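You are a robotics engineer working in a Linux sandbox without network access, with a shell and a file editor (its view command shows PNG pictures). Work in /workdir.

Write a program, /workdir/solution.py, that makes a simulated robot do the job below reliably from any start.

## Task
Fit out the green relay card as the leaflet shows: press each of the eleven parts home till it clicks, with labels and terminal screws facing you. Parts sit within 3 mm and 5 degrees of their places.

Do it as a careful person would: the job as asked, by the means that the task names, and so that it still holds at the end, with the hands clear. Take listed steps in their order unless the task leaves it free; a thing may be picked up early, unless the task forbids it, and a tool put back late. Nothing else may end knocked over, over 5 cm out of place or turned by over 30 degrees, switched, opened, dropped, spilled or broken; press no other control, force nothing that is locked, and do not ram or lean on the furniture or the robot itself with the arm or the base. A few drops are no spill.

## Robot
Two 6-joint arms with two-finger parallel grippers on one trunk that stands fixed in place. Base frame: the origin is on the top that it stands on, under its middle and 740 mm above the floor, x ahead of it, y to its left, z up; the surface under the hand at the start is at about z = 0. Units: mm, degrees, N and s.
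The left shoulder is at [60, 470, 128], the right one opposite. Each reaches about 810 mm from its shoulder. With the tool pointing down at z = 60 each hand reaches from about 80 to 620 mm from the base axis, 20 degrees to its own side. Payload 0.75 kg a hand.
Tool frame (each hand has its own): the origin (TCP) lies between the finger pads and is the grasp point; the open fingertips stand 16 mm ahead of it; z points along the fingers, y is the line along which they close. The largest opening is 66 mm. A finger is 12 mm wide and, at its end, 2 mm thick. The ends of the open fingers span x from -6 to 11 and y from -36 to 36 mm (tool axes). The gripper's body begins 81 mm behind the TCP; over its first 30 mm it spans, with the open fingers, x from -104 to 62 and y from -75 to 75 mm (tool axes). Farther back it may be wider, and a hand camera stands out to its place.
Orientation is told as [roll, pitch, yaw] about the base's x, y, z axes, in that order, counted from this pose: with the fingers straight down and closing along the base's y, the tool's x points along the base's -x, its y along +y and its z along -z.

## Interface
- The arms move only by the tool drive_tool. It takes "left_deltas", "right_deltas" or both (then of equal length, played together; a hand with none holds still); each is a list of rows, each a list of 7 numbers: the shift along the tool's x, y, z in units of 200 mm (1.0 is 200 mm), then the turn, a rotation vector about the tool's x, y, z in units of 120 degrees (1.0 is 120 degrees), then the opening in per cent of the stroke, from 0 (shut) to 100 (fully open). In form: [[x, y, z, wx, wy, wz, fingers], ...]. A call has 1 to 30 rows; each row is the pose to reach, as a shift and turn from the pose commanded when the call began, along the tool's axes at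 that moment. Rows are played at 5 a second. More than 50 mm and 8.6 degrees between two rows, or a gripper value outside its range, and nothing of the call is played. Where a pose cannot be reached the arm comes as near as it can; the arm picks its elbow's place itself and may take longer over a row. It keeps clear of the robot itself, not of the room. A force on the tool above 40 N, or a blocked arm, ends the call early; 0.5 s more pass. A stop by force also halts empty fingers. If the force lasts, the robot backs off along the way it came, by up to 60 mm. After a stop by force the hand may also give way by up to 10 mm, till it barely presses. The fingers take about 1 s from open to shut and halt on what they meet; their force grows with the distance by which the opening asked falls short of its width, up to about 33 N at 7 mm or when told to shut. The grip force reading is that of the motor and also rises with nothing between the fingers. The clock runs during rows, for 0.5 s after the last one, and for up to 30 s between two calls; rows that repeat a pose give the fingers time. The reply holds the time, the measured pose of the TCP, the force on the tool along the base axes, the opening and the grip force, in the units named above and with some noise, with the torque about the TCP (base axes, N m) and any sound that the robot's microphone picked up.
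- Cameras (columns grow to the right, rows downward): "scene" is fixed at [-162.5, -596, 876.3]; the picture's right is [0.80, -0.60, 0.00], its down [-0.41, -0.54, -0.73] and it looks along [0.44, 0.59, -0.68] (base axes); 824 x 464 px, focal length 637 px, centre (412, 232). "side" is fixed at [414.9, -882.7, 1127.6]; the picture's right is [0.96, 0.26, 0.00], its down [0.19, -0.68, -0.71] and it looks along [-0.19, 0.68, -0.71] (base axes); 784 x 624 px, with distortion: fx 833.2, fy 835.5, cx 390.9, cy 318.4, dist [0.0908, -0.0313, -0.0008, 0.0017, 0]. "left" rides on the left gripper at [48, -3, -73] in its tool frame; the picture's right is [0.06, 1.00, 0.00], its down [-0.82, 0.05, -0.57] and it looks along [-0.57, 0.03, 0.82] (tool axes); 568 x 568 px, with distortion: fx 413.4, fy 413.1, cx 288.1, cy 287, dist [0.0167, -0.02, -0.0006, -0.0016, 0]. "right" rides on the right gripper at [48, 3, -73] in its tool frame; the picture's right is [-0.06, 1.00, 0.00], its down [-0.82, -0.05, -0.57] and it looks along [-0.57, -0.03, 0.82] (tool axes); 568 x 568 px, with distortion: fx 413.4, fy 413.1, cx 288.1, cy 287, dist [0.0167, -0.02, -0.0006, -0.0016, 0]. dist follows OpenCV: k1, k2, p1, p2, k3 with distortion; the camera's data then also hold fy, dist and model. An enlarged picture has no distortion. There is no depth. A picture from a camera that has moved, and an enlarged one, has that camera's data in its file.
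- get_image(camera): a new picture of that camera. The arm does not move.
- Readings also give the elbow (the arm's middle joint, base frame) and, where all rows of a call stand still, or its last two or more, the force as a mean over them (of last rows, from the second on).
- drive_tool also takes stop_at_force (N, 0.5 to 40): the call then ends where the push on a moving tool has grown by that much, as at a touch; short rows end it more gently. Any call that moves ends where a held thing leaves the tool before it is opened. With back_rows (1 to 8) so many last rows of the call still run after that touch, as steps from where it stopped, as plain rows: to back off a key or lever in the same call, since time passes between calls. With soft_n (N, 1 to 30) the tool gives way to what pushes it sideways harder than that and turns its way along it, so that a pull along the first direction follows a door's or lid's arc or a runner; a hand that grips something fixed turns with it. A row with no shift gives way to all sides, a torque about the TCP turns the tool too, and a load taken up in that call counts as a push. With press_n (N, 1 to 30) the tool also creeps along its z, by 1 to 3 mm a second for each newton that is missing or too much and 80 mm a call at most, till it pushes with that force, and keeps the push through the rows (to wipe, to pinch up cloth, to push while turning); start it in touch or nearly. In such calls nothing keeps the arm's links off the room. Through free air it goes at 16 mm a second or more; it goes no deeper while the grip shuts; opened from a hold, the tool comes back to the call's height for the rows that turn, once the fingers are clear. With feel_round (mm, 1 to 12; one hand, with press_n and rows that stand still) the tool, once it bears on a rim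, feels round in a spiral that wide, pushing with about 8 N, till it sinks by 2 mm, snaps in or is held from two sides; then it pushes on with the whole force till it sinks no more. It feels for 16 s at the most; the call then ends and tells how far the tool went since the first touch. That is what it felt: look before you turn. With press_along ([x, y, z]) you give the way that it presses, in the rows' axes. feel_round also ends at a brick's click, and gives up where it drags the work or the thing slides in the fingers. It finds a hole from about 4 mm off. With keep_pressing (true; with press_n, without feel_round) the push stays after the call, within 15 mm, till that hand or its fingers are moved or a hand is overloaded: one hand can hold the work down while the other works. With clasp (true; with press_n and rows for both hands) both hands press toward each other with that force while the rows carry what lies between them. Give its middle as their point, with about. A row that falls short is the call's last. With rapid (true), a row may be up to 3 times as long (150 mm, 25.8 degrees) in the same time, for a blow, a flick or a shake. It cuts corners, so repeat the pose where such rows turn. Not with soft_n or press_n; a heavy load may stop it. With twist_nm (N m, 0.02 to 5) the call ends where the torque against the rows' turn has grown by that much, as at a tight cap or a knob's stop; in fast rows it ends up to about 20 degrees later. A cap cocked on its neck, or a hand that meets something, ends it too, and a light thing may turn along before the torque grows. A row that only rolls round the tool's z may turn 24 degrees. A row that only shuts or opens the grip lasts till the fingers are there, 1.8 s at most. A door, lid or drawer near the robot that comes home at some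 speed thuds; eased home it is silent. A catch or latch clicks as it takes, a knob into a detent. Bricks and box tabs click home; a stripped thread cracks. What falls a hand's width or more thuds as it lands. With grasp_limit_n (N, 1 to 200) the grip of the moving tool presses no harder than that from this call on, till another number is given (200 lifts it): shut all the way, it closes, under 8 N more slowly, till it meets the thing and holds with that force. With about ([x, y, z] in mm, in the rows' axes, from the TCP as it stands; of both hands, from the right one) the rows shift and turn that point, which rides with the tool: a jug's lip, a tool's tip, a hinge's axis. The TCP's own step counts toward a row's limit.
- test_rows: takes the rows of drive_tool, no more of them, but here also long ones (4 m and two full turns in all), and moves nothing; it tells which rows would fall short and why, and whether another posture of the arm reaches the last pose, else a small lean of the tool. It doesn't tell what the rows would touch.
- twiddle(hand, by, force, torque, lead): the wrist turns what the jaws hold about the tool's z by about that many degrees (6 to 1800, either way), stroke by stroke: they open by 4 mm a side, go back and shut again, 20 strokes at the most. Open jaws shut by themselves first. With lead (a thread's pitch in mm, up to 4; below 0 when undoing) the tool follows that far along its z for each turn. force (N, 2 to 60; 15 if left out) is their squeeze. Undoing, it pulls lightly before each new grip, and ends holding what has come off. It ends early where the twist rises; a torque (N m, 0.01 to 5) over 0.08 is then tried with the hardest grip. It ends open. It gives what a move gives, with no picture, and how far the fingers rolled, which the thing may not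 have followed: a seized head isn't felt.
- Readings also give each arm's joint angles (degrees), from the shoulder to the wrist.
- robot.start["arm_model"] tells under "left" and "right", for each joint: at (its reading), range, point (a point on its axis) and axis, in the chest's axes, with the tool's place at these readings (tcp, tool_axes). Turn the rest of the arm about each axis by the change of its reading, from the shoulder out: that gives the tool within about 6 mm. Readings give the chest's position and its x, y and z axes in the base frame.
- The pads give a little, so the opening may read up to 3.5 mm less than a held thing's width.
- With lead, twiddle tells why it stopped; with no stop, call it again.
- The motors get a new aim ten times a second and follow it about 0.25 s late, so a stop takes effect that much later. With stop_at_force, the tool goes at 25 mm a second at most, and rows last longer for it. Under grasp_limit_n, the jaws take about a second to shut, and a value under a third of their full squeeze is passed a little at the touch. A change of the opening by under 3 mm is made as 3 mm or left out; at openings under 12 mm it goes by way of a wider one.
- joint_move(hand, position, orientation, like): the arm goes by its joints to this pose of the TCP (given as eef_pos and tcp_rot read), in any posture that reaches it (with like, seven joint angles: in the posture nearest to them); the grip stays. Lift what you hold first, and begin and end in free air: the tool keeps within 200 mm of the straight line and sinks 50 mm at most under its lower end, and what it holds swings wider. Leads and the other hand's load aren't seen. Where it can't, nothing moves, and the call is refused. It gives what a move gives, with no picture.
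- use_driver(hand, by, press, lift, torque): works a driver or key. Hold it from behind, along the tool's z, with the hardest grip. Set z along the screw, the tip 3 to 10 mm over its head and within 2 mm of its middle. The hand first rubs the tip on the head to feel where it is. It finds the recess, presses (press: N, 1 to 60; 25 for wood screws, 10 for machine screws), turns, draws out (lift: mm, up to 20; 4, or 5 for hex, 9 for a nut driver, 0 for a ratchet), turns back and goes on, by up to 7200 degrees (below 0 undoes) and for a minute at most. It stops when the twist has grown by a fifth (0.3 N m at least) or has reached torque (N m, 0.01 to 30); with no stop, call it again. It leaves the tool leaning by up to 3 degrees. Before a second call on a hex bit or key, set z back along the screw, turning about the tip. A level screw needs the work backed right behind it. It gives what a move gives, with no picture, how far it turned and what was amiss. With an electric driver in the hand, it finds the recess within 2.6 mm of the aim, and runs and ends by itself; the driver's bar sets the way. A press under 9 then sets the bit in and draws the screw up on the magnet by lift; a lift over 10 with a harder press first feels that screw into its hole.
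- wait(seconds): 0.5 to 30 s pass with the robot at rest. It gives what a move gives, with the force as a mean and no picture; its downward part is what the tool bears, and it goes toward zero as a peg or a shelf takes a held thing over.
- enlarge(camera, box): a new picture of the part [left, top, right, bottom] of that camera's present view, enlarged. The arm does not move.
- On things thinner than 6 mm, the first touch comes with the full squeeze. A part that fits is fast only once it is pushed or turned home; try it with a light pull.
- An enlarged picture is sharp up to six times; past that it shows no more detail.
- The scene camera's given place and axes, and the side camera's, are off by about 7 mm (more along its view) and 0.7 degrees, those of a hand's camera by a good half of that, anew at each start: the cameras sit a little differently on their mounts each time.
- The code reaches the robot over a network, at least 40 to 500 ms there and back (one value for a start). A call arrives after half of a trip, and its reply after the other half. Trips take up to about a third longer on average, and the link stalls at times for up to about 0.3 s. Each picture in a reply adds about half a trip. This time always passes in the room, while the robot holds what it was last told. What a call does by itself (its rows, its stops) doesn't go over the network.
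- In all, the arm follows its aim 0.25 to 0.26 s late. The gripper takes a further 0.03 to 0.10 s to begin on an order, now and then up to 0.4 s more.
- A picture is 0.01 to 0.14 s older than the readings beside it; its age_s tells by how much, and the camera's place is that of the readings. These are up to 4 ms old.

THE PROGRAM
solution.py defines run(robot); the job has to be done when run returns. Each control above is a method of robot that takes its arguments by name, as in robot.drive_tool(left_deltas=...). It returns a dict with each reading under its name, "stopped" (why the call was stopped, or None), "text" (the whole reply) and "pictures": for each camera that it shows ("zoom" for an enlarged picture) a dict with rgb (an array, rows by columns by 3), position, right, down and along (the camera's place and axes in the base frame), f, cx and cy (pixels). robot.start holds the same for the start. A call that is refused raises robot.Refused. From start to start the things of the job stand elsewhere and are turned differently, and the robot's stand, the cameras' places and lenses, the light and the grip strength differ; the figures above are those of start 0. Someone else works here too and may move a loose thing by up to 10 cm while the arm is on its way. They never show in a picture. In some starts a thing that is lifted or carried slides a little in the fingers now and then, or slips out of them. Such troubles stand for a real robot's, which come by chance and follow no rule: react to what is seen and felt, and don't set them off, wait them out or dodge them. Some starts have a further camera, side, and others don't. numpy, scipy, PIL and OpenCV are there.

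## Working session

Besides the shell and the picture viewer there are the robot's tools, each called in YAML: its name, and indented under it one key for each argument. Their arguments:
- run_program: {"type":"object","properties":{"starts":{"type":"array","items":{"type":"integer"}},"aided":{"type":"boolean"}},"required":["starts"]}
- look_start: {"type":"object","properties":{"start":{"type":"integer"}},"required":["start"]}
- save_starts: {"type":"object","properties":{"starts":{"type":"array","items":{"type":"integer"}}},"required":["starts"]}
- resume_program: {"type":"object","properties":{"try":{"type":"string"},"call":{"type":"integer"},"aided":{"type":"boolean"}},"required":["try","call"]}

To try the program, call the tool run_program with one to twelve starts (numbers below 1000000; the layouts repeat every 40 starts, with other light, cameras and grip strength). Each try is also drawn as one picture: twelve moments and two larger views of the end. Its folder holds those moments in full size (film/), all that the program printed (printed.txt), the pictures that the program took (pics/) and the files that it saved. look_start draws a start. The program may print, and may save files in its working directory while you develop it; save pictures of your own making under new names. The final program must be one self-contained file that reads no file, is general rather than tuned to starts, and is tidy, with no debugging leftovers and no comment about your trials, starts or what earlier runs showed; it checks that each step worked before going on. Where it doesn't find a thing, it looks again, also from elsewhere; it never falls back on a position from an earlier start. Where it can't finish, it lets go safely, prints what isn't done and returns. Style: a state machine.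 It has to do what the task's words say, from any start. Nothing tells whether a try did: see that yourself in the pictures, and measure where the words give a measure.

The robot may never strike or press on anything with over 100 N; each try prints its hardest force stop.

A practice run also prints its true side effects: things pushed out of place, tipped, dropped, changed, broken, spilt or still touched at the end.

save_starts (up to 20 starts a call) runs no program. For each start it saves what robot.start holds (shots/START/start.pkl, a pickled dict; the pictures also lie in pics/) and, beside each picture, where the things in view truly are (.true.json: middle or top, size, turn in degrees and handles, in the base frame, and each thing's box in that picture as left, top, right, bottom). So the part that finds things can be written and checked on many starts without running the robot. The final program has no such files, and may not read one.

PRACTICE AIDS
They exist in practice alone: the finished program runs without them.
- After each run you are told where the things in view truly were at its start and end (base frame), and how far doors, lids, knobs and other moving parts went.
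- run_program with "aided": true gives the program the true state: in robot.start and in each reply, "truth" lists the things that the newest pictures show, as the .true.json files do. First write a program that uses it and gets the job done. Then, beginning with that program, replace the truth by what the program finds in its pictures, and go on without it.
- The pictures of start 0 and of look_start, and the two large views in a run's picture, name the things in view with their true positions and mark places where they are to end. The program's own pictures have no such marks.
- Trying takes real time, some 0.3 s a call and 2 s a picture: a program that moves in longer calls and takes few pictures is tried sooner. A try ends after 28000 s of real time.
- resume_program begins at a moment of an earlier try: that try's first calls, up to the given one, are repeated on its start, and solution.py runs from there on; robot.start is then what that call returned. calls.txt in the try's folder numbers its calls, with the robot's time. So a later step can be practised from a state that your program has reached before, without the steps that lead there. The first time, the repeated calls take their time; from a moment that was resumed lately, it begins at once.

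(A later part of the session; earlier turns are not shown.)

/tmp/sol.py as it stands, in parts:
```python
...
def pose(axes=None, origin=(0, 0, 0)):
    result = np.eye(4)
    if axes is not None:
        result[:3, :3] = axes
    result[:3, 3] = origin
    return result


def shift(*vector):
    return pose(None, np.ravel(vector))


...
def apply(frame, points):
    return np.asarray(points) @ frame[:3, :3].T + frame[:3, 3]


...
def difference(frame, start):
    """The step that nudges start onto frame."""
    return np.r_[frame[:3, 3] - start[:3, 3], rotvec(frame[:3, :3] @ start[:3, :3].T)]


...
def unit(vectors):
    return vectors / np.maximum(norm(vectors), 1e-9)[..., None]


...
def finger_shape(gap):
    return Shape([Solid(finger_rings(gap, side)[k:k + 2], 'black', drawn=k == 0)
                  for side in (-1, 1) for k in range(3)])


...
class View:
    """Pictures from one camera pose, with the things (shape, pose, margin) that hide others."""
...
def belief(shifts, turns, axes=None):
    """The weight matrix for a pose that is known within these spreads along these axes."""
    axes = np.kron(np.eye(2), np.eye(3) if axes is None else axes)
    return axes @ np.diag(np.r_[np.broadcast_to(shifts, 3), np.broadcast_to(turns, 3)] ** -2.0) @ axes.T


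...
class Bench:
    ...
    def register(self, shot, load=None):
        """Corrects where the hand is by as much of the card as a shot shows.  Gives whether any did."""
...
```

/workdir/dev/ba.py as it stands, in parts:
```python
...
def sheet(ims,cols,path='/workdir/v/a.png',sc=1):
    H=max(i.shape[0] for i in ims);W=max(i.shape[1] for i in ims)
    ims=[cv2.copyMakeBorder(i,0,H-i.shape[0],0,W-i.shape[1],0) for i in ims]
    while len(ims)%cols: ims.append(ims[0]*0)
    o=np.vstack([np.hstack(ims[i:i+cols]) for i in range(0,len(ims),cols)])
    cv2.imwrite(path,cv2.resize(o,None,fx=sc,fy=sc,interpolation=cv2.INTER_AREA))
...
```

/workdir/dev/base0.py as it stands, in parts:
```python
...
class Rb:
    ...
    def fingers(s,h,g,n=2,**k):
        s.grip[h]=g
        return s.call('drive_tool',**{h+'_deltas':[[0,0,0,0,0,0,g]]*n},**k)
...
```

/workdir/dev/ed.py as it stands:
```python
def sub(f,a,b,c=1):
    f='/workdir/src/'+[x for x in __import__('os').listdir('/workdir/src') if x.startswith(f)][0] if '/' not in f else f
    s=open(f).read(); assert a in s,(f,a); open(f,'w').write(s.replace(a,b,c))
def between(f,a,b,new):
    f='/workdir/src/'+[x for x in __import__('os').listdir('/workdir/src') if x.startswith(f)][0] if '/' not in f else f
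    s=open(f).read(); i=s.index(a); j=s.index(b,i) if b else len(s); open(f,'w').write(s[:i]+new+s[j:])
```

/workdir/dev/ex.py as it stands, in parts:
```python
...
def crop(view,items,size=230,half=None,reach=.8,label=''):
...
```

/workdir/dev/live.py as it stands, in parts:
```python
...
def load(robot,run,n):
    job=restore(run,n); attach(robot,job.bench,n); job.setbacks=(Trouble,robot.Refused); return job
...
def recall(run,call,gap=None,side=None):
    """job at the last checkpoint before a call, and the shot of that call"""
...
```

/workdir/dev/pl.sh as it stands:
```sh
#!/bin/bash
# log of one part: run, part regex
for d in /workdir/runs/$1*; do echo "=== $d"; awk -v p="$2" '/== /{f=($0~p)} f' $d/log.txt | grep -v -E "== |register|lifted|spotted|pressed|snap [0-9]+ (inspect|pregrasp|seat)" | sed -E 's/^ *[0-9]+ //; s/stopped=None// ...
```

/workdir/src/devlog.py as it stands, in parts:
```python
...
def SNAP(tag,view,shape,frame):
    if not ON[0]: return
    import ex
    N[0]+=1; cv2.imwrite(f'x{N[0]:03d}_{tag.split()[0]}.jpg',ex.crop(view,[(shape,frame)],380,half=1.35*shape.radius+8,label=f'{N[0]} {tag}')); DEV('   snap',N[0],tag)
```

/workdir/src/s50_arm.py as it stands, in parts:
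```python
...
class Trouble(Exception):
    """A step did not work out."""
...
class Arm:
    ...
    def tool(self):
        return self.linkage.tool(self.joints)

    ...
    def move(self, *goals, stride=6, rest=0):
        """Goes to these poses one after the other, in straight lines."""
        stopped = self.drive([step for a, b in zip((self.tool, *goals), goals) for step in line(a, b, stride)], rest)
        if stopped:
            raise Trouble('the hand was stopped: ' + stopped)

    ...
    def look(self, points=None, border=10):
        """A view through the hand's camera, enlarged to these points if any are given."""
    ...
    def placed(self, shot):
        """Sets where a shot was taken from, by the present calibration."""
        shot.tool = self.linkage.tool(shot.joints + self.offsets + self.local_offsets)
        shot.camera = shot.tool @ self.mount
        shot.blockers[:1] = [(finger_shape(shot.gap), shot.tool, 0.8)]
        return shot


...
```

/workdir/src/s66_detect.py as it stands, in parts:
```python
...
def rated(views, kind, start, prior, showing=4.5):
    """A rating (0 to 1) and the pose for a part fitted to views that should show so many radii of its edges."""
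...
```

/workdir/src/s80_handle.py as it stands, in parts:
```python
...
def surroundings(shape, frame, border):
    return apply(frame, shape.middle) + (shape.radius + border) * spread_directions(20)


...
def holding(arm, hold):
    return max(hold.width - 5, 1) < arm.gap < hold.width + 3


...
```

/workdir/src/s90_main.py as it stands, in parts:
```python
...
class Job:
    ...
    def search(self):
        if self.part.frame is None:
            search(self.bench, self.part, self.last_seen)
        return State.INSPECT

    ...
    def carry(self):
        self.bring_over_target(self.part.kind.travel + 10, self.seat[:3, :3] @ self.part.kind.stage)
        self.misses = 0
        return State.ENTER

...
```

View /workdir/v/a.png

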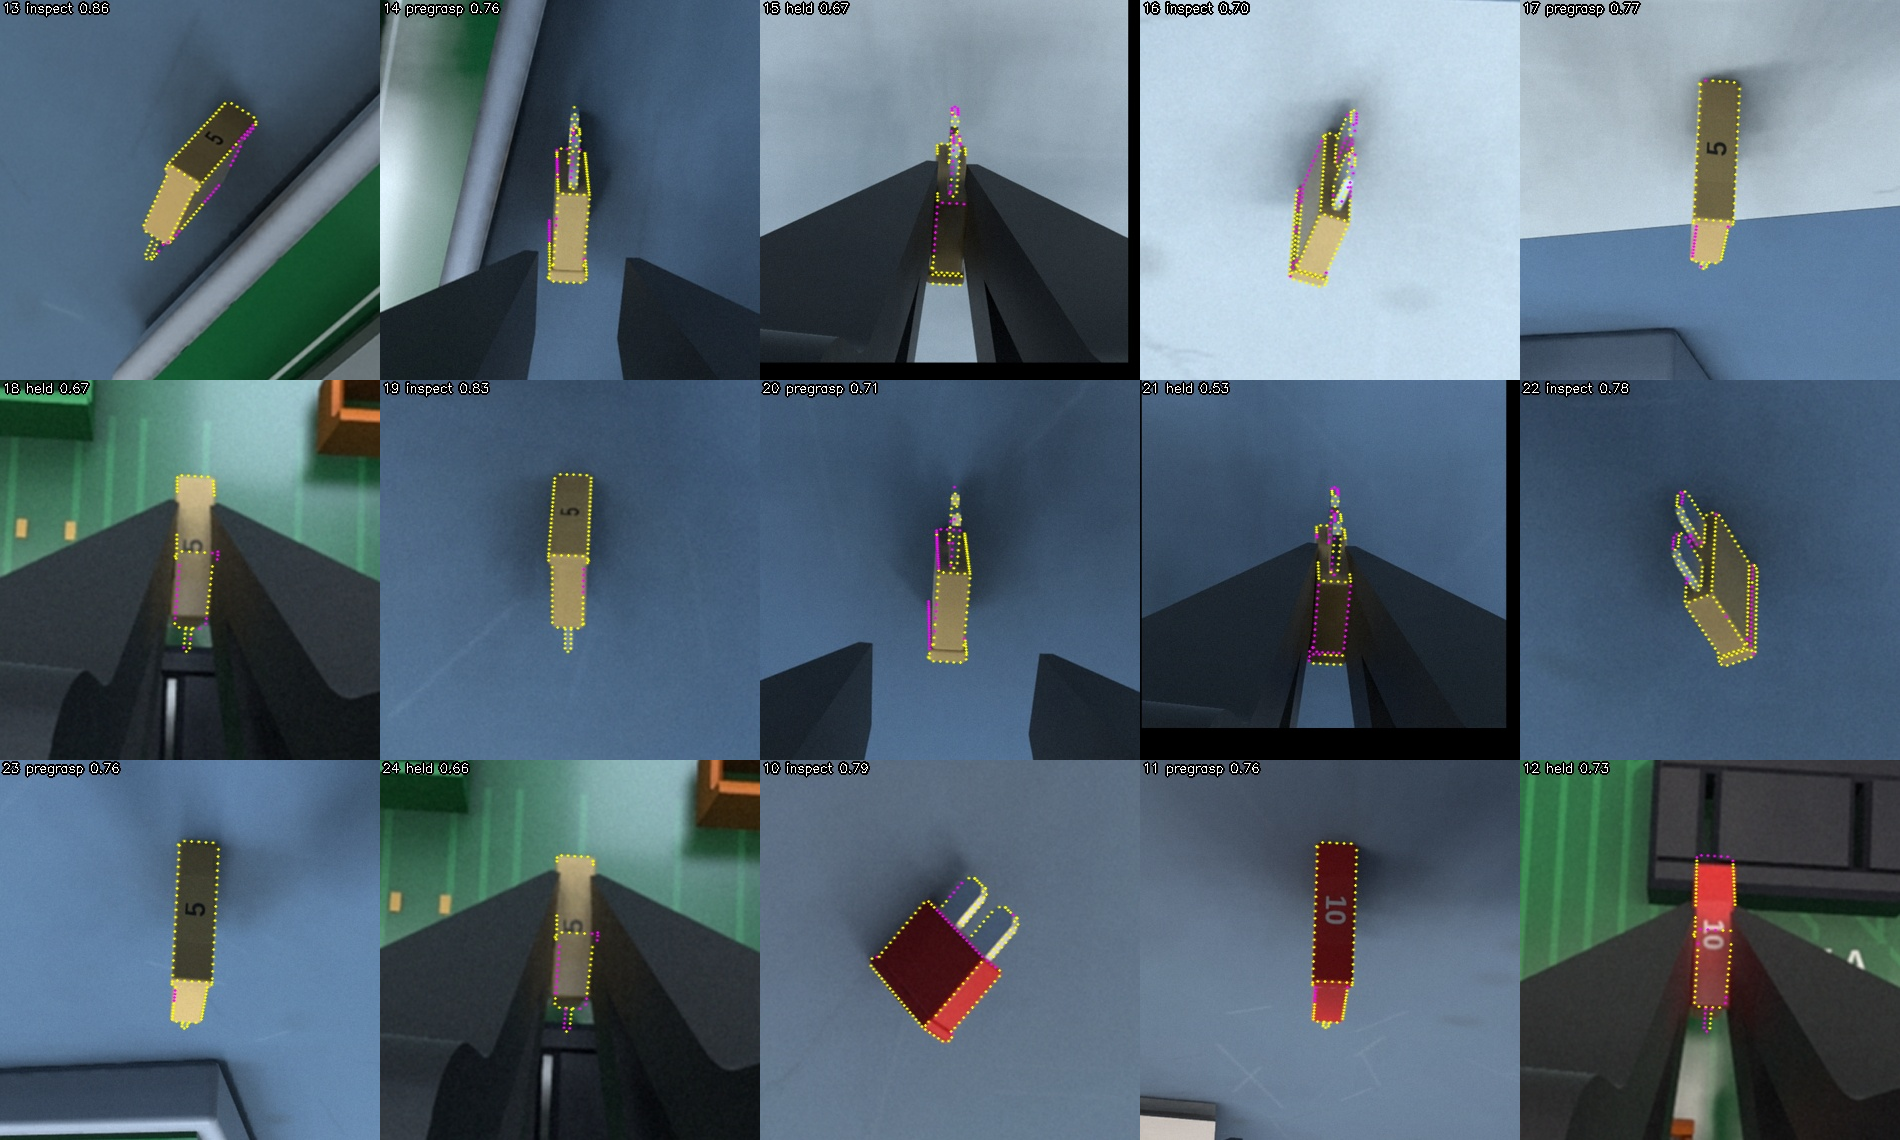

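```bash
cd /workdir; sed -n '/^class View/,/^def find_edges/p' src/s30_vision.py; sed -n '/    def cast/,/^def /p' src/s10_shape.py | head -60
```

```text
class View:
    """Pictures from one camera pose, with the things (shape, pose, margin) that hide others."""
    camera: np.ndarray
    pictures: list
    blockers: list = field(default_factory=list)

    def unhidden(self, points):
        """Which base-frame points have no blocker in front of them."""
        free = np.ones(len(points), bool)
        for shape, frame, margin in self.blockers:
            back = inv(frame)
            eye = apply(back, self.camera[:3, 3])
            sight = apply(back, points) - eye
            free &= shape.cast(eye, unit(sight), margin, False)[0] > norm(sight)
        return free

    def outline(self, shape, frame, spacing):
        outline = shape.outline(apply(inv(frame), self.camera[:3, 3]), frame[2, :3], spacing)
        seen = apply(inv(self.camera) @ frame, outline.points)
        outline = outline.only(np.any([picture.holds(seen) for picture in self.pictures], 0))
        return outline.only(self.unhidden(apply(frame, outline.points)))

    def colours(self, points, step=2):
        """The log colours in which base-frame points show, and which of them do show."""
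        picture, seen = self.pictures[0], apply(inv(self.camera), points)
        shown = picture.holds(seen)
        shown[shown] = self.unhidden(points[shown])
        return np.log(picture.sample(picture.pixels(seen), step) + DARK_FLOOR), shown

    def colour_match(self, shape, frame, colour=None):
        """How well (0 to 1) a shape has the colours that the picture shows, with none of colour left over."""
        eye = apply(inv(frame), self.camera[:3, 3])
        across = np.linalg.svd([shape.middle - eye])[2][1:]
        steps = np.linspace(-1.2, 1.2, 36) * shape.radius
        grid = shape.middle + np.stack(np.meshgrid(steps, steps), -1).reshape(-1, 2) @ across
        rays = unit(grid - eye)
        distance, hit, normal = shape.cast(eye, rays)
        grid[hit >= 0] = eye + rays[hit >= 0] * distance[hit >= 0, None]
        pixels, shown = self.colours(apply(frame, grid), 1)
        inside = shown & (hit >= 0)
        suits = likeness(pixels, shape.colours[hit], normal @ frame[2, :3] / 2)
        left_over = 0
        if colour:
            beside = cv2.dilate((hit >= 0).reshape(36, 36).astype(np.uint8), np.ones((3, 3))).ravel() == 0
            left_over = (likeness(pixels, COLOUR[colour], 0.3)[beside] > 0.7).sum()
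        return suits @ inside / (inside.sum() + min(left_over, inside.sum()) + 1)


def edge_scores(profiles, outline, half_widths):
    """For colour profiles across edge points: the edge strength and its merit at each step."""
    logs = np.log(profiles + DARK_FLOOR)
    change = (profiles[:, 3:-1] - profiles[:, 1:-3]) / (0.5 * (profiles[:, 4:] + profiles[:, :-4]) + DARK_FLOOR)
    strength, lighter = np.sqrt(dot(change, change) / 3), change.mean(-1)
    sharpness = norm(profiles[:, 3:-1] - profiles[:, 1:-3])
    inside, outside = outline.inside[:, None], outline.outside[:, None]
    glossy = (COLOUR['board'], COLOUR['steel'], UNKNOWN)
    suits_in = likeness(logs[:, :-4], inside, outline.light_inside[:, None])
    suits_in = np.where(np.isin(inside, glossy), 0.5 + 0.5 * suits_in, suits_in)
    darker = np.clip((logs[:, 4:] - logs[:, :-4]).max(-1) / 0.6, 0, 0.9)
    suits_in = np.maximum(suits_in, darker * (inside == COLOUR['black']) * ~np.isin(outside, glossy))
    suits_out = np.where(np.isin(outside, glossy),
                         1 - 0.5 * likeness(logs[:, 4:], inside, 0.0),
                         likeness(logs[:, 4:], outside, outline.light_outside[:, None]))
    merit = strength / (strength + 0.08) * (0.1 + 0.9 * suits_in) * (0.2 + 0.8 * suits_out)
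    shade = np.where(outline.inside == outline.outside, outline.light_outside - outline.light_inside, 0)
    shade = shade + 2.0 * (outline.inside == COLOUR['black']) - 2.0 * (outline.outside == COLOUR['black'])
    merit *= np.where(lighter * np.where(np.abs(shade) > 0.6, shade, 0)[:, None] < 0, 0.4, 1)

    lines = np.flatnonzero(outline.width > 0)
    if len(lines):
        steps = np.arange(strength.shape[1], dtype=np.float32)
        rows = np.repeat(np.arange(len(lines), dtype=np.float32)[:, None], len(steps), 1)
        half = np.maximum(half_widths[lines, None], 1.1).astype(np.float32)
        slope = np.dstack([lighter[lines], (profiles[lines, 3:-1] - profiles[lines, 1:-3]).mean(-1)]).astype(np.float32)
        rise = np.maximum(cv2.remap(slope, steps - half, rows, cv2.INTER_LINEAR), 0)
        fall = np.maximum(-cv2.remap(slope, steps + half, rows, cv2.INTER_LINEAR), 0)
        sharpness[lines] = (np.sqrt(rise[..., 1]) + np.sqrt(fall[..., 1])) ** 2
        flanks = rise[..., 0] / (rise[..., 0] + 0.06) + fall[..., 0] / (fall[..., 0] + 0.06)
        merit[lines] = 0.55 * flanks * (0.5 + 0.5 * likeness(logs[lines, 2:-2], COLOUR['white'], 0.0))
    return sharpness, merit


def find_edges(view, frame, outline, reach):
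    def cast(self, eye, rays, grow=0.0, through_glass=True):
        """Distance, solid (-1 for none) and face normal where each ray first hits."""
        toward = self.middles - eye
        near = dot(toward, toward) - (rays @ toward.T) ** 2 < (self.radii + 2 * grow) ** 2
        ray, solid = np.nonzero(near & self.opaque if through_glass else near)
        normals = self.planes[solid, :, :3]
        slope = np.einsum('nfi,ni->nf', normals, rays[ray]) + 1e-12
        reach = (self.planes[:, :, 3] + grow - self.planes[:, :, :3] @ eye)[solid] / slope
        entries = np.where(slope < 0, reach, -np.inf)
        face, enter = entries.argmax(1), entries.max(1)
        hits = np.flatnonzero((enter < np.where(slope > 0, reach, np.inf).min(1)) & (enter > 0))
        hits = hits[np.argsort(-enter[hits])]
        distance, owner, normal = np.full(len(rays), np.inf), np.full(len(rays), -1), np.zeros((len(rays), 3))
        distance[ray[hits]], owner[ray[hits]], normal[ray[hits]] = enter[hits], solid[hits], normals[hits, face[hits]]
        return distance, owner, normal

    def edge_table(self):
        """All edges: their geometry, and rows of solid, rounding, line width and flatness."""
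        geometry, traits = [], []
        for index, solid in enumerate(self.solids):
            if solid.drawn:
                edges = solid.edges()
                geometry.append(edges)
                traits += [(index, solid.rounding, 0, len(edges) == solid.rings.shape[1])] * len(edges)
        for start, end, width in self.lines:
            geometry.append([[start, end, EZ, -EZ]])
            traits.append((-1, 0, width, False))
        return np.vstack(geometry), np.array(traits, float)

    def edge_samples(self, spacing):
        """Points spread along the edges: edge number, share of its length, geometry, traits."""
        spacing = 2 ** (round(2 * np.log2(spacing)) / 2)
        if spacing not in self._samples:
            geometry, traits = self.edge_table()
            lengths = norm(geometry[:, 1] - geometry[:, 0])
            counts = np.diff(np.r_[0, np.round(np.cumsum(lengths) / spacing)]).astype(int)
            edge = np.repeat(np.arange(len(counts)), counts)
            share = np.concatenate([(np.arange(n) + 0.8) / (n + 0.6) for n in counts])
            self._samples[spacing] = edge, share, geometry[edge], traits[edge]
        return self._samples[spacing]

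    def outline(self, eye, up, spacing):
        """The edge points that show from eye, with what lies on either side of them."""
        edge, share, geometry, traits = self.edge_samples(spacing)
        start, end, first, second = geometry.transpose(1, 0, 2)
        points = start + share[:, None] * (end - start)
        rays = unit(points - eye)
        is_line, is_flat = traits[:, 2] > 0, traits[:, 3] > 0
        first_shows, second_shows = (dot(first, rays) < 0) & ~is_flat, dot(second, rays) < 0
        along = unit(end - start)
        keep = np.flatnonzero((first_shows | second_shows | is_line) & (np.abs(dot(along, rays)) < 0.96))
        points, rays, along, is_line = points[keep], rays[keep], along[keep], is_line[keep]
        owner, rounding, width = traits[keep, :3].T
        crease = (first_shows & second_shows)[keep]
        corner = np.where(is_flat[:, None], first, first + second)[keep]
        outward = unit(np.cross(along, rays))
        outward *= np.where(dot(outward, corner) < 0, -1, 1)[:, None]

        count, depth = len(points), norm(points - eye)
        distance, hit, normal = self.cast(eye, unit(np.vstack([points - 0.12 * outward, points + 0.12 * outward]) - eye))
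```

```bash
cd /workdir/dev; cat > _e.py <<'E'
from ed import *
between('s80','def check_load','def let_go','''def held_pose(shot, kind, hold, before):
    """A rating and the pose, in the tool's frame, for the part that a shot shows between the fingers."""
    view = View(shot.camera, shot.pictures, [(finger_shape(hold.width + 1.6), shot.tool, 0.1)])
    sight = np.r_[unit(apply(shot.tool @ before, kind.shape.middle) - shot.camera[:3, 3]), 0, 0, 0]

    def reading(angle, slide, freedom):
        start = shot.tool @ pose(rot(EY * angle * DEG), TIP + slide) @ shift(-TIP) @ before
        at_tips = carry(start[:3, 3], apply(shot.tool, TIP), np.eye(3))
        prior = belief((1.5, 0.4, 1.5), np.array([1, freedom, 1]) * DEG, shot.tool[:3, :3]) + 2 * np.outer(sight, sight)
        rating, frame = rated([view], kind, start, at_tips.T @ prior @ at_tips, 2.8)
        slip = np.array(kind.gap(inv(shot.tool) @ frame, before))
        return rating - min(slip @ (0.012, 0.004 / DEG), 0.16), rating, inv(shot.tool) @ frame

    ways = [reading(0, 0, 1.5)] + [reading(angle, 0, 8) for angle in (0, -6, 6)]
    if max(way[0] for way in ways) < 0.72:
        ways += [reading(angle, 4 * slide, 8) for angle in (0, -15, 15, -30, 30) for slide in (0, EX, -EX, EZ, -EZ)]
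    DEV('   ways', len(ways), first=ways[0][1])
    return max(ways, key=lambda way: way[0])[1:]


def check_load(bench, move, kind, load):
    """Looks how the part sits in the fingers, and where the card is."""
    arm = move.arm
    if not holding(arm, move.hold):
        raise Trouble('it has slipped out of the fingers')
    shot = bench.look(arm, surroundings(load.shape, arm.tool @ load.frame, 45 if move.seats else 10))
    if move.seats and not bench.register(shot, load):
        raise Trouble('the card does not show as it should')
    rating, frame = held_pose(shot, kind, move.hold, load.frame)
    DEV('in hand', rating, slip=difference(frame, load.frame), gap=arm.gap)
    SNAP(f'held {rating:.2f}', View(shot.camera, shot.pictures), kind.shape, shot.tool @ frame)
    if rating < 0.38:
        raise Trouble('it has turned in the fingers')
    load.frame = frame


''')
E
python _e.py; cat > t_held.py <<'E'
from live import *
import s80_handle
devlog.ON[0]=False
pat=sys.argv[1]; ims=[]; n=0; good=[]
for d in sorted(sum((glob.glob(f'/workdir/runs/{r}*') for r in sys.argv[2:]),[])):
    run=d.split('/')[-1]; first=False
    for l in open(d+'/log.txt'):
        m=re.search(r'== \w+ (.*)',l)
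        if m: name=m[1]; first=True
        m=re.search(r'#(\d+) in hand',l)
        if m and first and re.search(pat,name):
            first=False; c=int(m[1])
            try: job,s=recall(run,c)
            except Exception: continue
            s.gap+=1.2; s.arm.placed(s)
            if job.move.seats: job.bench.register(s,job.load)
            out=[]; s80_handle.DEV=lambda *a,**k:out.append(k['first'])
            k=job.part.kind; r,f=held_pose(s,k,job.move.hold,job.load.frame); dd,an=k.gap(f,job.load.frame); n+=1
            if dd>2.5 or an>4*DEG or r<.55: ims.append(crop(View(s.camera,s.pictures),[(k.shape,s.tool@f)],300,half=1.2*k.shape.radius+3,label=f'{run[9:]} #{c} {r:.2f} ({out[0]:.2f}) {dd:.1f}mm {an/DEG:.0f}d'))
            else: good.append(r)
print(n,len(ims),np.percentile(good,[0,10,50,90])); ba.sheet(ims[:35],7,sc=.9)
E
time python t_held.py 'fuse$' 030 029
```

```text
99 20 [0.58 0.68 0.81 0.92]
real	0m35.591s
user	0m45.598s
sys	0m0.550s
```

View /workdir/v/a.png

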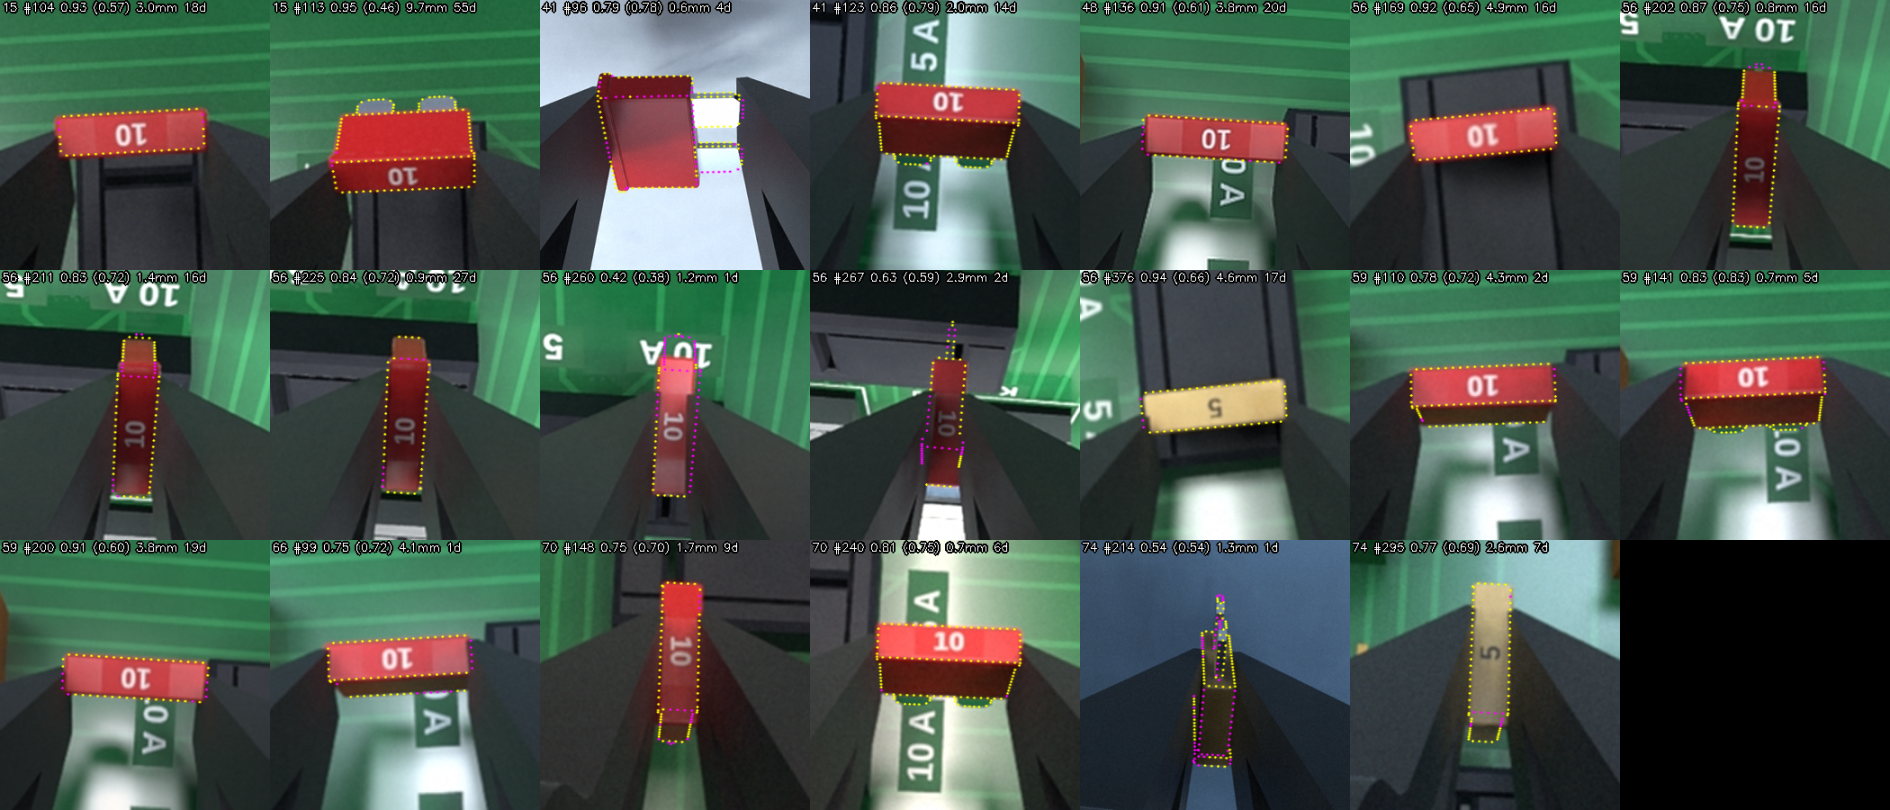

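```bash
cd /workdir; cat > dev/ins.sh <<'E'
#!/bin/bash
# insertion lines: run, part regex
bash /workdir/dev/pl.sh $1 "$2" | grep -E "===|move .*True|enter|rocked|press |SOUND|TROUBLE" | sed -E 's/gap=.*//; s/move ([lr])[a-z]* [0-9.]* True (\[[^]]*\]) .*/MOVE \1 \2/; s/SOUND heard: //; s/ \| [^]]*\]/]/2; s/the hand was stopped//; s/; the commanded.*//' | awk '/===|MOVE|enter|TROUBLE/{printf "\n%s",$0;next} {$1=""; gsub(/ \| [^]]*\]/,"]"); sub(/ F\[.*/,""); printf "%s",$0}' | sed -E 's/rocked/r/g; s/press /p/g; s/\.0 \[/[/g'
E
bash dev/ins.sh 030 "fuse$" | cut -c1-170
```

```text
=== /workdir/runs/030_start41
#103 MOVE l [-14.1 0.0 23.9 | 169.2 0.0 61.6]
#119 enter [2.5 -0.6 6.7 | 0.4 -0.7 -0.5] F[-2.3 4.7 10.4] r [3.7 -0.5 4.2] r [4.3 -0.5 2.5]
#127 enter [0.1 -0.3 4.0 | 0.0 -0.2 -0.1] F[-2.6 3.6 6.4] r [0.9 -0.5 1.7] p3[-0.1 -0.0 -0.6] snap p8[-0.0 0.0 -4.3]
#142 TROUBLE it no longer lies as it did
#145 TROUBLE it is not where it was thought to be
#170 MOVE r [-14.1 0.0 23.9 | 169.2 0.0 61.6]
#185 enter [-0.3 0.1 4.6 | -0.1 0.0 0.3] F[-0.8 -2.8 6.9] r [-0.4 -0.2 2.6] p3[-0.0 0.0 -0.0] p8[-0.1 -0.1 -0.6] p12[0.0 -0.4 -1.3]
#194 enter [0.5 0.8 4.7 | -0.1 -0.5 0.2] F[-0.4 -0.5 3.1] r [1.6 2.4 4.7] r [3.0 3.4 4.9]
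#201 enter [1.9 -0.7 4.7 | -0.1 -0.2 0.1] F[0.5 0.0 3.7] r [2.9 -2.0 4.7] r [4.2 -1.8 4.8]
#207 enter [-0.5 -0.6 6.0 | 0.1 -0.4 0.2] F[-0.9 -3.3 8.1] r [-0.7 -0.6 3.8] p3[0.1 0.3 -0.0] p8[0.0 0.1 -1.8] snap p12[-0.0 -0.5 -6.3]
=== /workdir/runs/030_start48
#84 TROUBLE it no longer lies as it did
#87 TROUBLE it is not where it was thought to be
#114 MOVE l [-14.1 0.0 23.9 | 169.2 0.0 61.6]
#131 enter [-0.4 0.3 5.0 | -0.2 0.1 -0.1] F[-0.2 -0.8 5.9] r [-1.2 0.3 3.3] p3[-0.0 -0.0 -0.0] p8[0.0 -2.8 -2.1]
#141 enter [0.8 0.1 7.9 | -0.2 -0.0 0.1] F[-0.9 0.6 11.8] r [0.8 -0.1 6.8]
#146 enter [1.4 -0.0 7.0 | -0.2 -0.0 0.2] F[-1.6 1.1 11.1] snap r [1.1 0.0 4.1]
#175 MOVE r [-14.1 0.0 23.9 | 169.2 0.0 61.6]
#192 enter [0.8 1.2 5.0 | 0.1 -0.5 -0.2] F[-0.5 -0.3 5.0] r [1.1 1.5 4.0] p3[-0.0 -0.0 0.0] p8[0.0 -0.1 -1.5] snap p12[0.0 -2.8 -6.2]
=== /workdir/runs/030_start55
#85 MOVE r [-14.1 0.0 23.9 | 169.2 0.0 61.6]
#99 enter [0.4 -0.2 6.5 | -0.2 -0.7 0.1] F[-0.8 -1.3 5.0] r [0.3 -0.4 5.5] r [0.4 -0.4 4.1] p3[0.0 0.0 -0.0] p8[-0.1 0.1 -0.8] snap p12[-0.0 -1.2 -5.0]
#130 MOVE r [-14.1 0.0 23.9 | 169.2 0.0 61.6]
#145 enter [0.5 -0.6 6.2 | -0.1 -0.3 -0.3] F[0.2 -1.9 4.9] r [0.4 -0.5 5.6] r [0.4 -0.5 5.2] p3[0.1 0.0 0.0] p8[0.0 -0.1 -1.2] snap p12[0.2 -2.0 -5.8]
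=== /workdir/runs/030_start56
#137 MOVE r [-14.1 0.0 23.9 | 169.2 0.0 61.6]
#153 enter [0.8 0.2 6.8 | -0.0 -0.5 0.0] F[-0.2 -1.2 5.2] r [0.6 0.1 6.1] r [0.4 0.5 5.5]
#162 enter [0.0 0.2 6.5 | -0.1 -0.6 0.2] F[-1.9 -3.1 5.5] r [0.1 0.2 6.0] r [0.3 0.3 4.3] p3[0.0 0.0 0.0] p8[0.1 0.0 -0.2] p12[0.0 -2.4 -3.1]
#172 TROUBLE : stopped in row 3 (right hand): the held thing left the tool
#180 MOVE l [0.0 -3.5 29.2 | 127.3 127.3 0.0]
#196 enter [0.1 0.3 5.2 | -0.2 0.0 -0.1] F[-4.0 4.0 12.1] r [-0.2 0.4 5.1] p3[0.0 -0.1 0.0] p8[-0.0 -0.1 -0.0] p12[-0.0 -0.1 -0.0]
#205 enter [0.1 -0.1 5.2 | -0.2 -0.1 -0.0] F[-3.9 2.6 11.8] r [-0.0 0.0 5.0] p3[-0.0 -0.0 0.0] p8[-0.0 -0.1 -0.0] p12[-1.0 0.1 -1.3]
#214 enter [0.4 1.2 4.1 | -0.0 0.1 -0.4] F[-0.4 -0.2 5.9] r [-0.5 1.2 4.1] p3[-0.0 0.0 -0.0] p8[0.0 0.0 0.0] p12[-0.0 0.0 -0.0]
#222 enter [-2.4 -0.4 8.1 | -0.5 0.4 -0.4] F[-3.5 4.0 17.9] r [-3.6 -1.2 8.0]
#228 enter [-0.1 1.9 4.0 | -0.0 0.0 -0.1] F[-1.8 0.7 8.0] r [-0.3 1.8 4.0] p3[0.1 0.0 0.0] p8[0.2 0.0 -0.0] p12[0.2 0.0 -0.0]
#233 TROUBLE it does not go into its socket
#243 MOVE l [0.0 3.5 29.2 | 127.3 -127.3 0.0]
#257 enter [0.8 0.1 7.2 | 0.0 -0.2 -0.1] F[-1.8 2.7 16.9] r [1.1 0.4 7.2]
#264 enter [0.6 0.1 7.4 | 0.4 -0.1 -0.3] F[-3.2 5.2 14.1] r [3.0 0.6 7.2]
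#269 enter [-0.8 1.0 7.3 | 0.5 -0.1 -0.0] F[-3.6 3.9 13.4] r [1.4 2.5 6.9]
#276 enter [2.8 3.0 6.9 | 0.7 -0.5 -0.2] F[-0.2 0.3 9.2] r [3.1 6.4 5.5] r [3.7 8.3 4.6]
#283 enter [0.5 -0.6 7.5 | 0.7 -0.2 -0.5] F[-4.4 3.5 14.9] r [1.1 3.7 6.6]
#285 TROUBLE it does not go into its socket
#295 MOVE l [0.0 -11.8 24.7 | -104.1 -104.1 -37.9]
#306 TROUBLE it has slid too far in the fingers
#315 MOVE l [0.0 -10.4 27.6 | -97.5 97.5 45.5]
#319 TROUBLE it no longer lies as it did
#327 TROUBLE it no longer lies as it did
#330 TROUBLE it is not where it was thought to be
#356 MOVE r [-14.1 0.0 23.9 | 169.2 0.0 61.6]
#370 enter [0.5 0.4 5.7 | -0.1 -0.1 0.2] F[-0.6 -1.4 4.5] r [0.4 0.4 5.2] p3[0.2 0.0 -0.2] p8[0.1 -0.8 -1.8] p12[-0.2 -2.7 -4.6]
#379 TROUBLE : stopped in row 3 (right hand): the held thing left the tool
#398 TROUBLE the fingers did not get hold of it
#401 TROUBLE it is not where it was thought to be
=== /workdir/runs/030_start59
#98 MOVE r [-14.1 0.0 23.9 | 169.2 0.0 61.6]
#114 enter [1.8 -0.7 7.5 | -0.1 -0.6 -0.1] F[-0.4 0.1 6.7] r [2.7 0.1 7.2]
#120 enter [1.0 0.9 6.6 | -0.2 -0.3 0.0] F[-1.8 -2.7 7.5] r [0.8 0.0 5.7] r [1.3 0.1 4.7] p3[0.0 0.0 0.1] p8[0.1 -0.0 -0.5] p12[0.3 -1.5 -1.8]
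#131 enter [1.7 -0.0 6.5 | -0.2 -0.4 0.2] F[-1.7 -3.7 6.0] r [1.6 -1.3 6.4]
#137 enter [0.3 -0.3 7.7 | 0.0 -0.6 0.0] F[-1.0 -4.9 6.4] r [-0.0 -0.1 5.7] r [-0.2 -0.1 5.3]
#146 enter [1.9 1.4 6.1 | -0.2 -0.4 0.1] F[-1.2 -1.1 9.0] r [5.0 4.1 6.2] r [5.5 4.7 6.0]
#149 TROUBLE it does not go into its socket
#180 MOVE l [-14.1 0.0 23.9 | 169.2 0.0 61.6]
#194 enter [-0.6 0.4 5.2 | -0.0 0.3 0.1] F[-1.0 0.1 7.4] r [-1.2 0.2 4.5] p3[-0.0 -0.3 -0.4] p8[-0.1 -2.3 -2.7] p12[0.0 -3.3 -4.4]
#204 enter [0.9 0.1 6.9 | -0.1 -0.0 0.0] F[-2.4 2.7 10.2] r [0.8 0.2 5.3] p3[-0.0 -0.1 -2.2] snap p8[-0.0 -0.5 -4.0]
#224 TROUBLE the fingers did not get down beside it
#271 MOVE l [0.0 -11.8 24.7 | -104.1 -104.1 -37.9]
#285 TROUBLE it has slid too far in the fingers
#288 TROUBLE  on its way: stopped in row 5 (left hand): the held thing left the tool
#317 MOVE l [0.0 -11.8 24.7 | -104.1 -104.1 -37.9]
#329 TROUBLE it has slid too far in the fingers
#338 MOVE l [0.0 -12.7 23.5 | -100.8 -100.8 -41.8]
#350 TROUBLE it has slid too far in the fingers
=== /workdir/runs/030_start66
#87 MOVE r [-14.1 0.0 23.9 | 169.2 0.0 61.6]
#103 enter [-0.1 -0.4 3.9 | -0.1 -0.0 -0.1] F[-2.3 -4.0 4.8] r [0.8 0.7 2.9] p3[-0.1 0.0 -0.1] p8[-0.0 -0.5 -1.1] snap p12[-0.6 -2.9 -5.8]
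#114 MOVE r [-14.1 0.0 23.9 | 169.2 0.0 61.6]
#132 enter [0.9 -1.0 6.9 | -0.3 -0.6 0.0] F[-0.1 -1.3 7.7] r [0.6 1.6 5.3] p3[0.0 0.0 -0.0] p8[0.0 -0.4 -1.1] p12[-0.2 -1.2 -2.7] snap
#139 TROUBLE : stopped in row 13 (right hand): the held thing left the tool
#152 MOVE l [0.0 3.5 29.2 | 127.3 -127.3 0.0] pop
#165 enter [0.7 -1.0 7.0 | 0.0 -0.3 0.0] F[-2.1 3.7 11.7] r [0.8 -1.0 6.8]
#170 enter [0.7 -0.9 6.9 | 0.2 -0.3 -0.2] F[-1.6 1.7 11.7] r [0.7 -1.0 6.8]
#177 enter [-1.1 1.3 9.5 | 0.2 -0.3 0.1] F[-2.1 4.7 17.7] r [0.5 -0.4 8.1]
#182 enter [0.5 -0.4 6.5 | 0.1 -0.2 -0.2] F[-2.4 2.6 10.1] r [0.7 -0.1 5.8] r [0.7 -0.1 5.5]
#188 enter [0.4 -0.1 6.1 | 0.3 -0.5 0.0] F[-1.0 1.2 8.3] r [0.6 -0.4 5.5] r [0.7 -0.4 4.8] p3[-0.0 -0.0 0.0] snap p8[0.3 -0.1 -3.1]
=== /workdir/runs/030_start70
#113 MOVE l [0.0 -11.8 24.7 | -104.1 -104.1 -37.9]
#125 TROUBLE it has slid too far in the fingers
#137 MOVE l [0.0 -12.7 23.5 | -100.8 -100.8 -41.8]
#148 TROUBLE it has slid too far in the fingers
#175 MOVE l [0.0 -11.8 24.7 | -104.1 -104.1 -37.9]
#186 TROUBLE it has slid too far in the fingers
#214 MOVE l [-14.9 0.0 22.7 | 166.3 0.0 68.9]
#229 enter [2.4 0.3 6.2 | 0.5 -0.6 -0.3] F[-3.7 5.0 11.8] r [2.7 0.1 4.0] r [3.2 0.1 2.5]
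#236 enter [2.2 -0.2 4.6 | -0.0 -0.4 -0.2] F[-0.3 0.0 5.4] r [2.6 0.1 2.3] r [3.2 0.1 1.8]
#245 enter [0.6 0.1 5.0 | 0.0 -0.6 0.0] F[0.0 -2.9 3.7] r [2.4 -0.1 2.0] p3[-0.1 -0.4 -0.6] snap p8[0.2 -0.2 -4.0]
#257 MOVE r [0.0 -12.7 23.5 | -100.8 -100.8 -41.8]
#269 TROUBLE it has slid too far in the fingers
#301 MOVE l [0.0 -11.8 24.7 | -104.1 -104.1 -37.9]
#314 TROUBLE it has slid too far in the fingers
#323 MOVE l [0.0 -12.7 23.5 | -100.8 -100.8 -41.8]
#334 TROUBLE it has slid too far in the fingers
#343 MOVE l [0.0 -10.0 27.5 | -94.2 94.2 49.0]
#346 TROUBLE it no longer lies as it did
#367 MOVE l [0.0 -11.8 24.7 | -104.1 -104.1 -37.9]
#379 TROUBLE it has slid too far in the fingers
=== /workdir/runs/030_start74
#124 MOVE r [-3.8 0.0 30.8 | 0.0 155.0 0.0]
#140 enter [0.5 1.2 5.8 | -0.1 -0.2 0.1] F[-3.1 -8.1 7.9] r [0.3 1.5 5.2] p3[-0.3 -0.1 -0.1] p8[-0.1 -0.1 -0.8] p12[-0.2 -0.4 -1.9]
#150 enter [0.3 1.4 6.4 | 0.1 -0.2 -0.0] F[-0.8 -2.5 7.0] r [0.4 1.6 5.0] p3[0.0 -0.1 -0.0] p8[0.0 -0.2 -1.2] snap p12[-0.3 -2.6 -5.6]
#181 MOVE l [0.0 -11.8 24.7 | -104.1 -104.1 -37.9]
#193 TROUBLE it has slid too far in the fingers
#221 MOVE l [0.0 -11.8 24.7 | -104.1 -104.1 -37.9]
#233 TROUBLE it has slid too far in the fingers
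#263 MOVE l [0.0 -11.8 24.7 | -104.1 -104.1 -37.9]
#274 TROUBLE it has slid too far in the fingers
#283 MOVE l [0.0 -12.7 23.5 | -100.8 -100.8 -41.8]
#295 TROUBLE it has slid too far in the fingers
#323 MOVE l [0.0 -8.9 27.6 | -97.5 97.5 45.5]
#326 TROUBLE it no longer lies as it did
```

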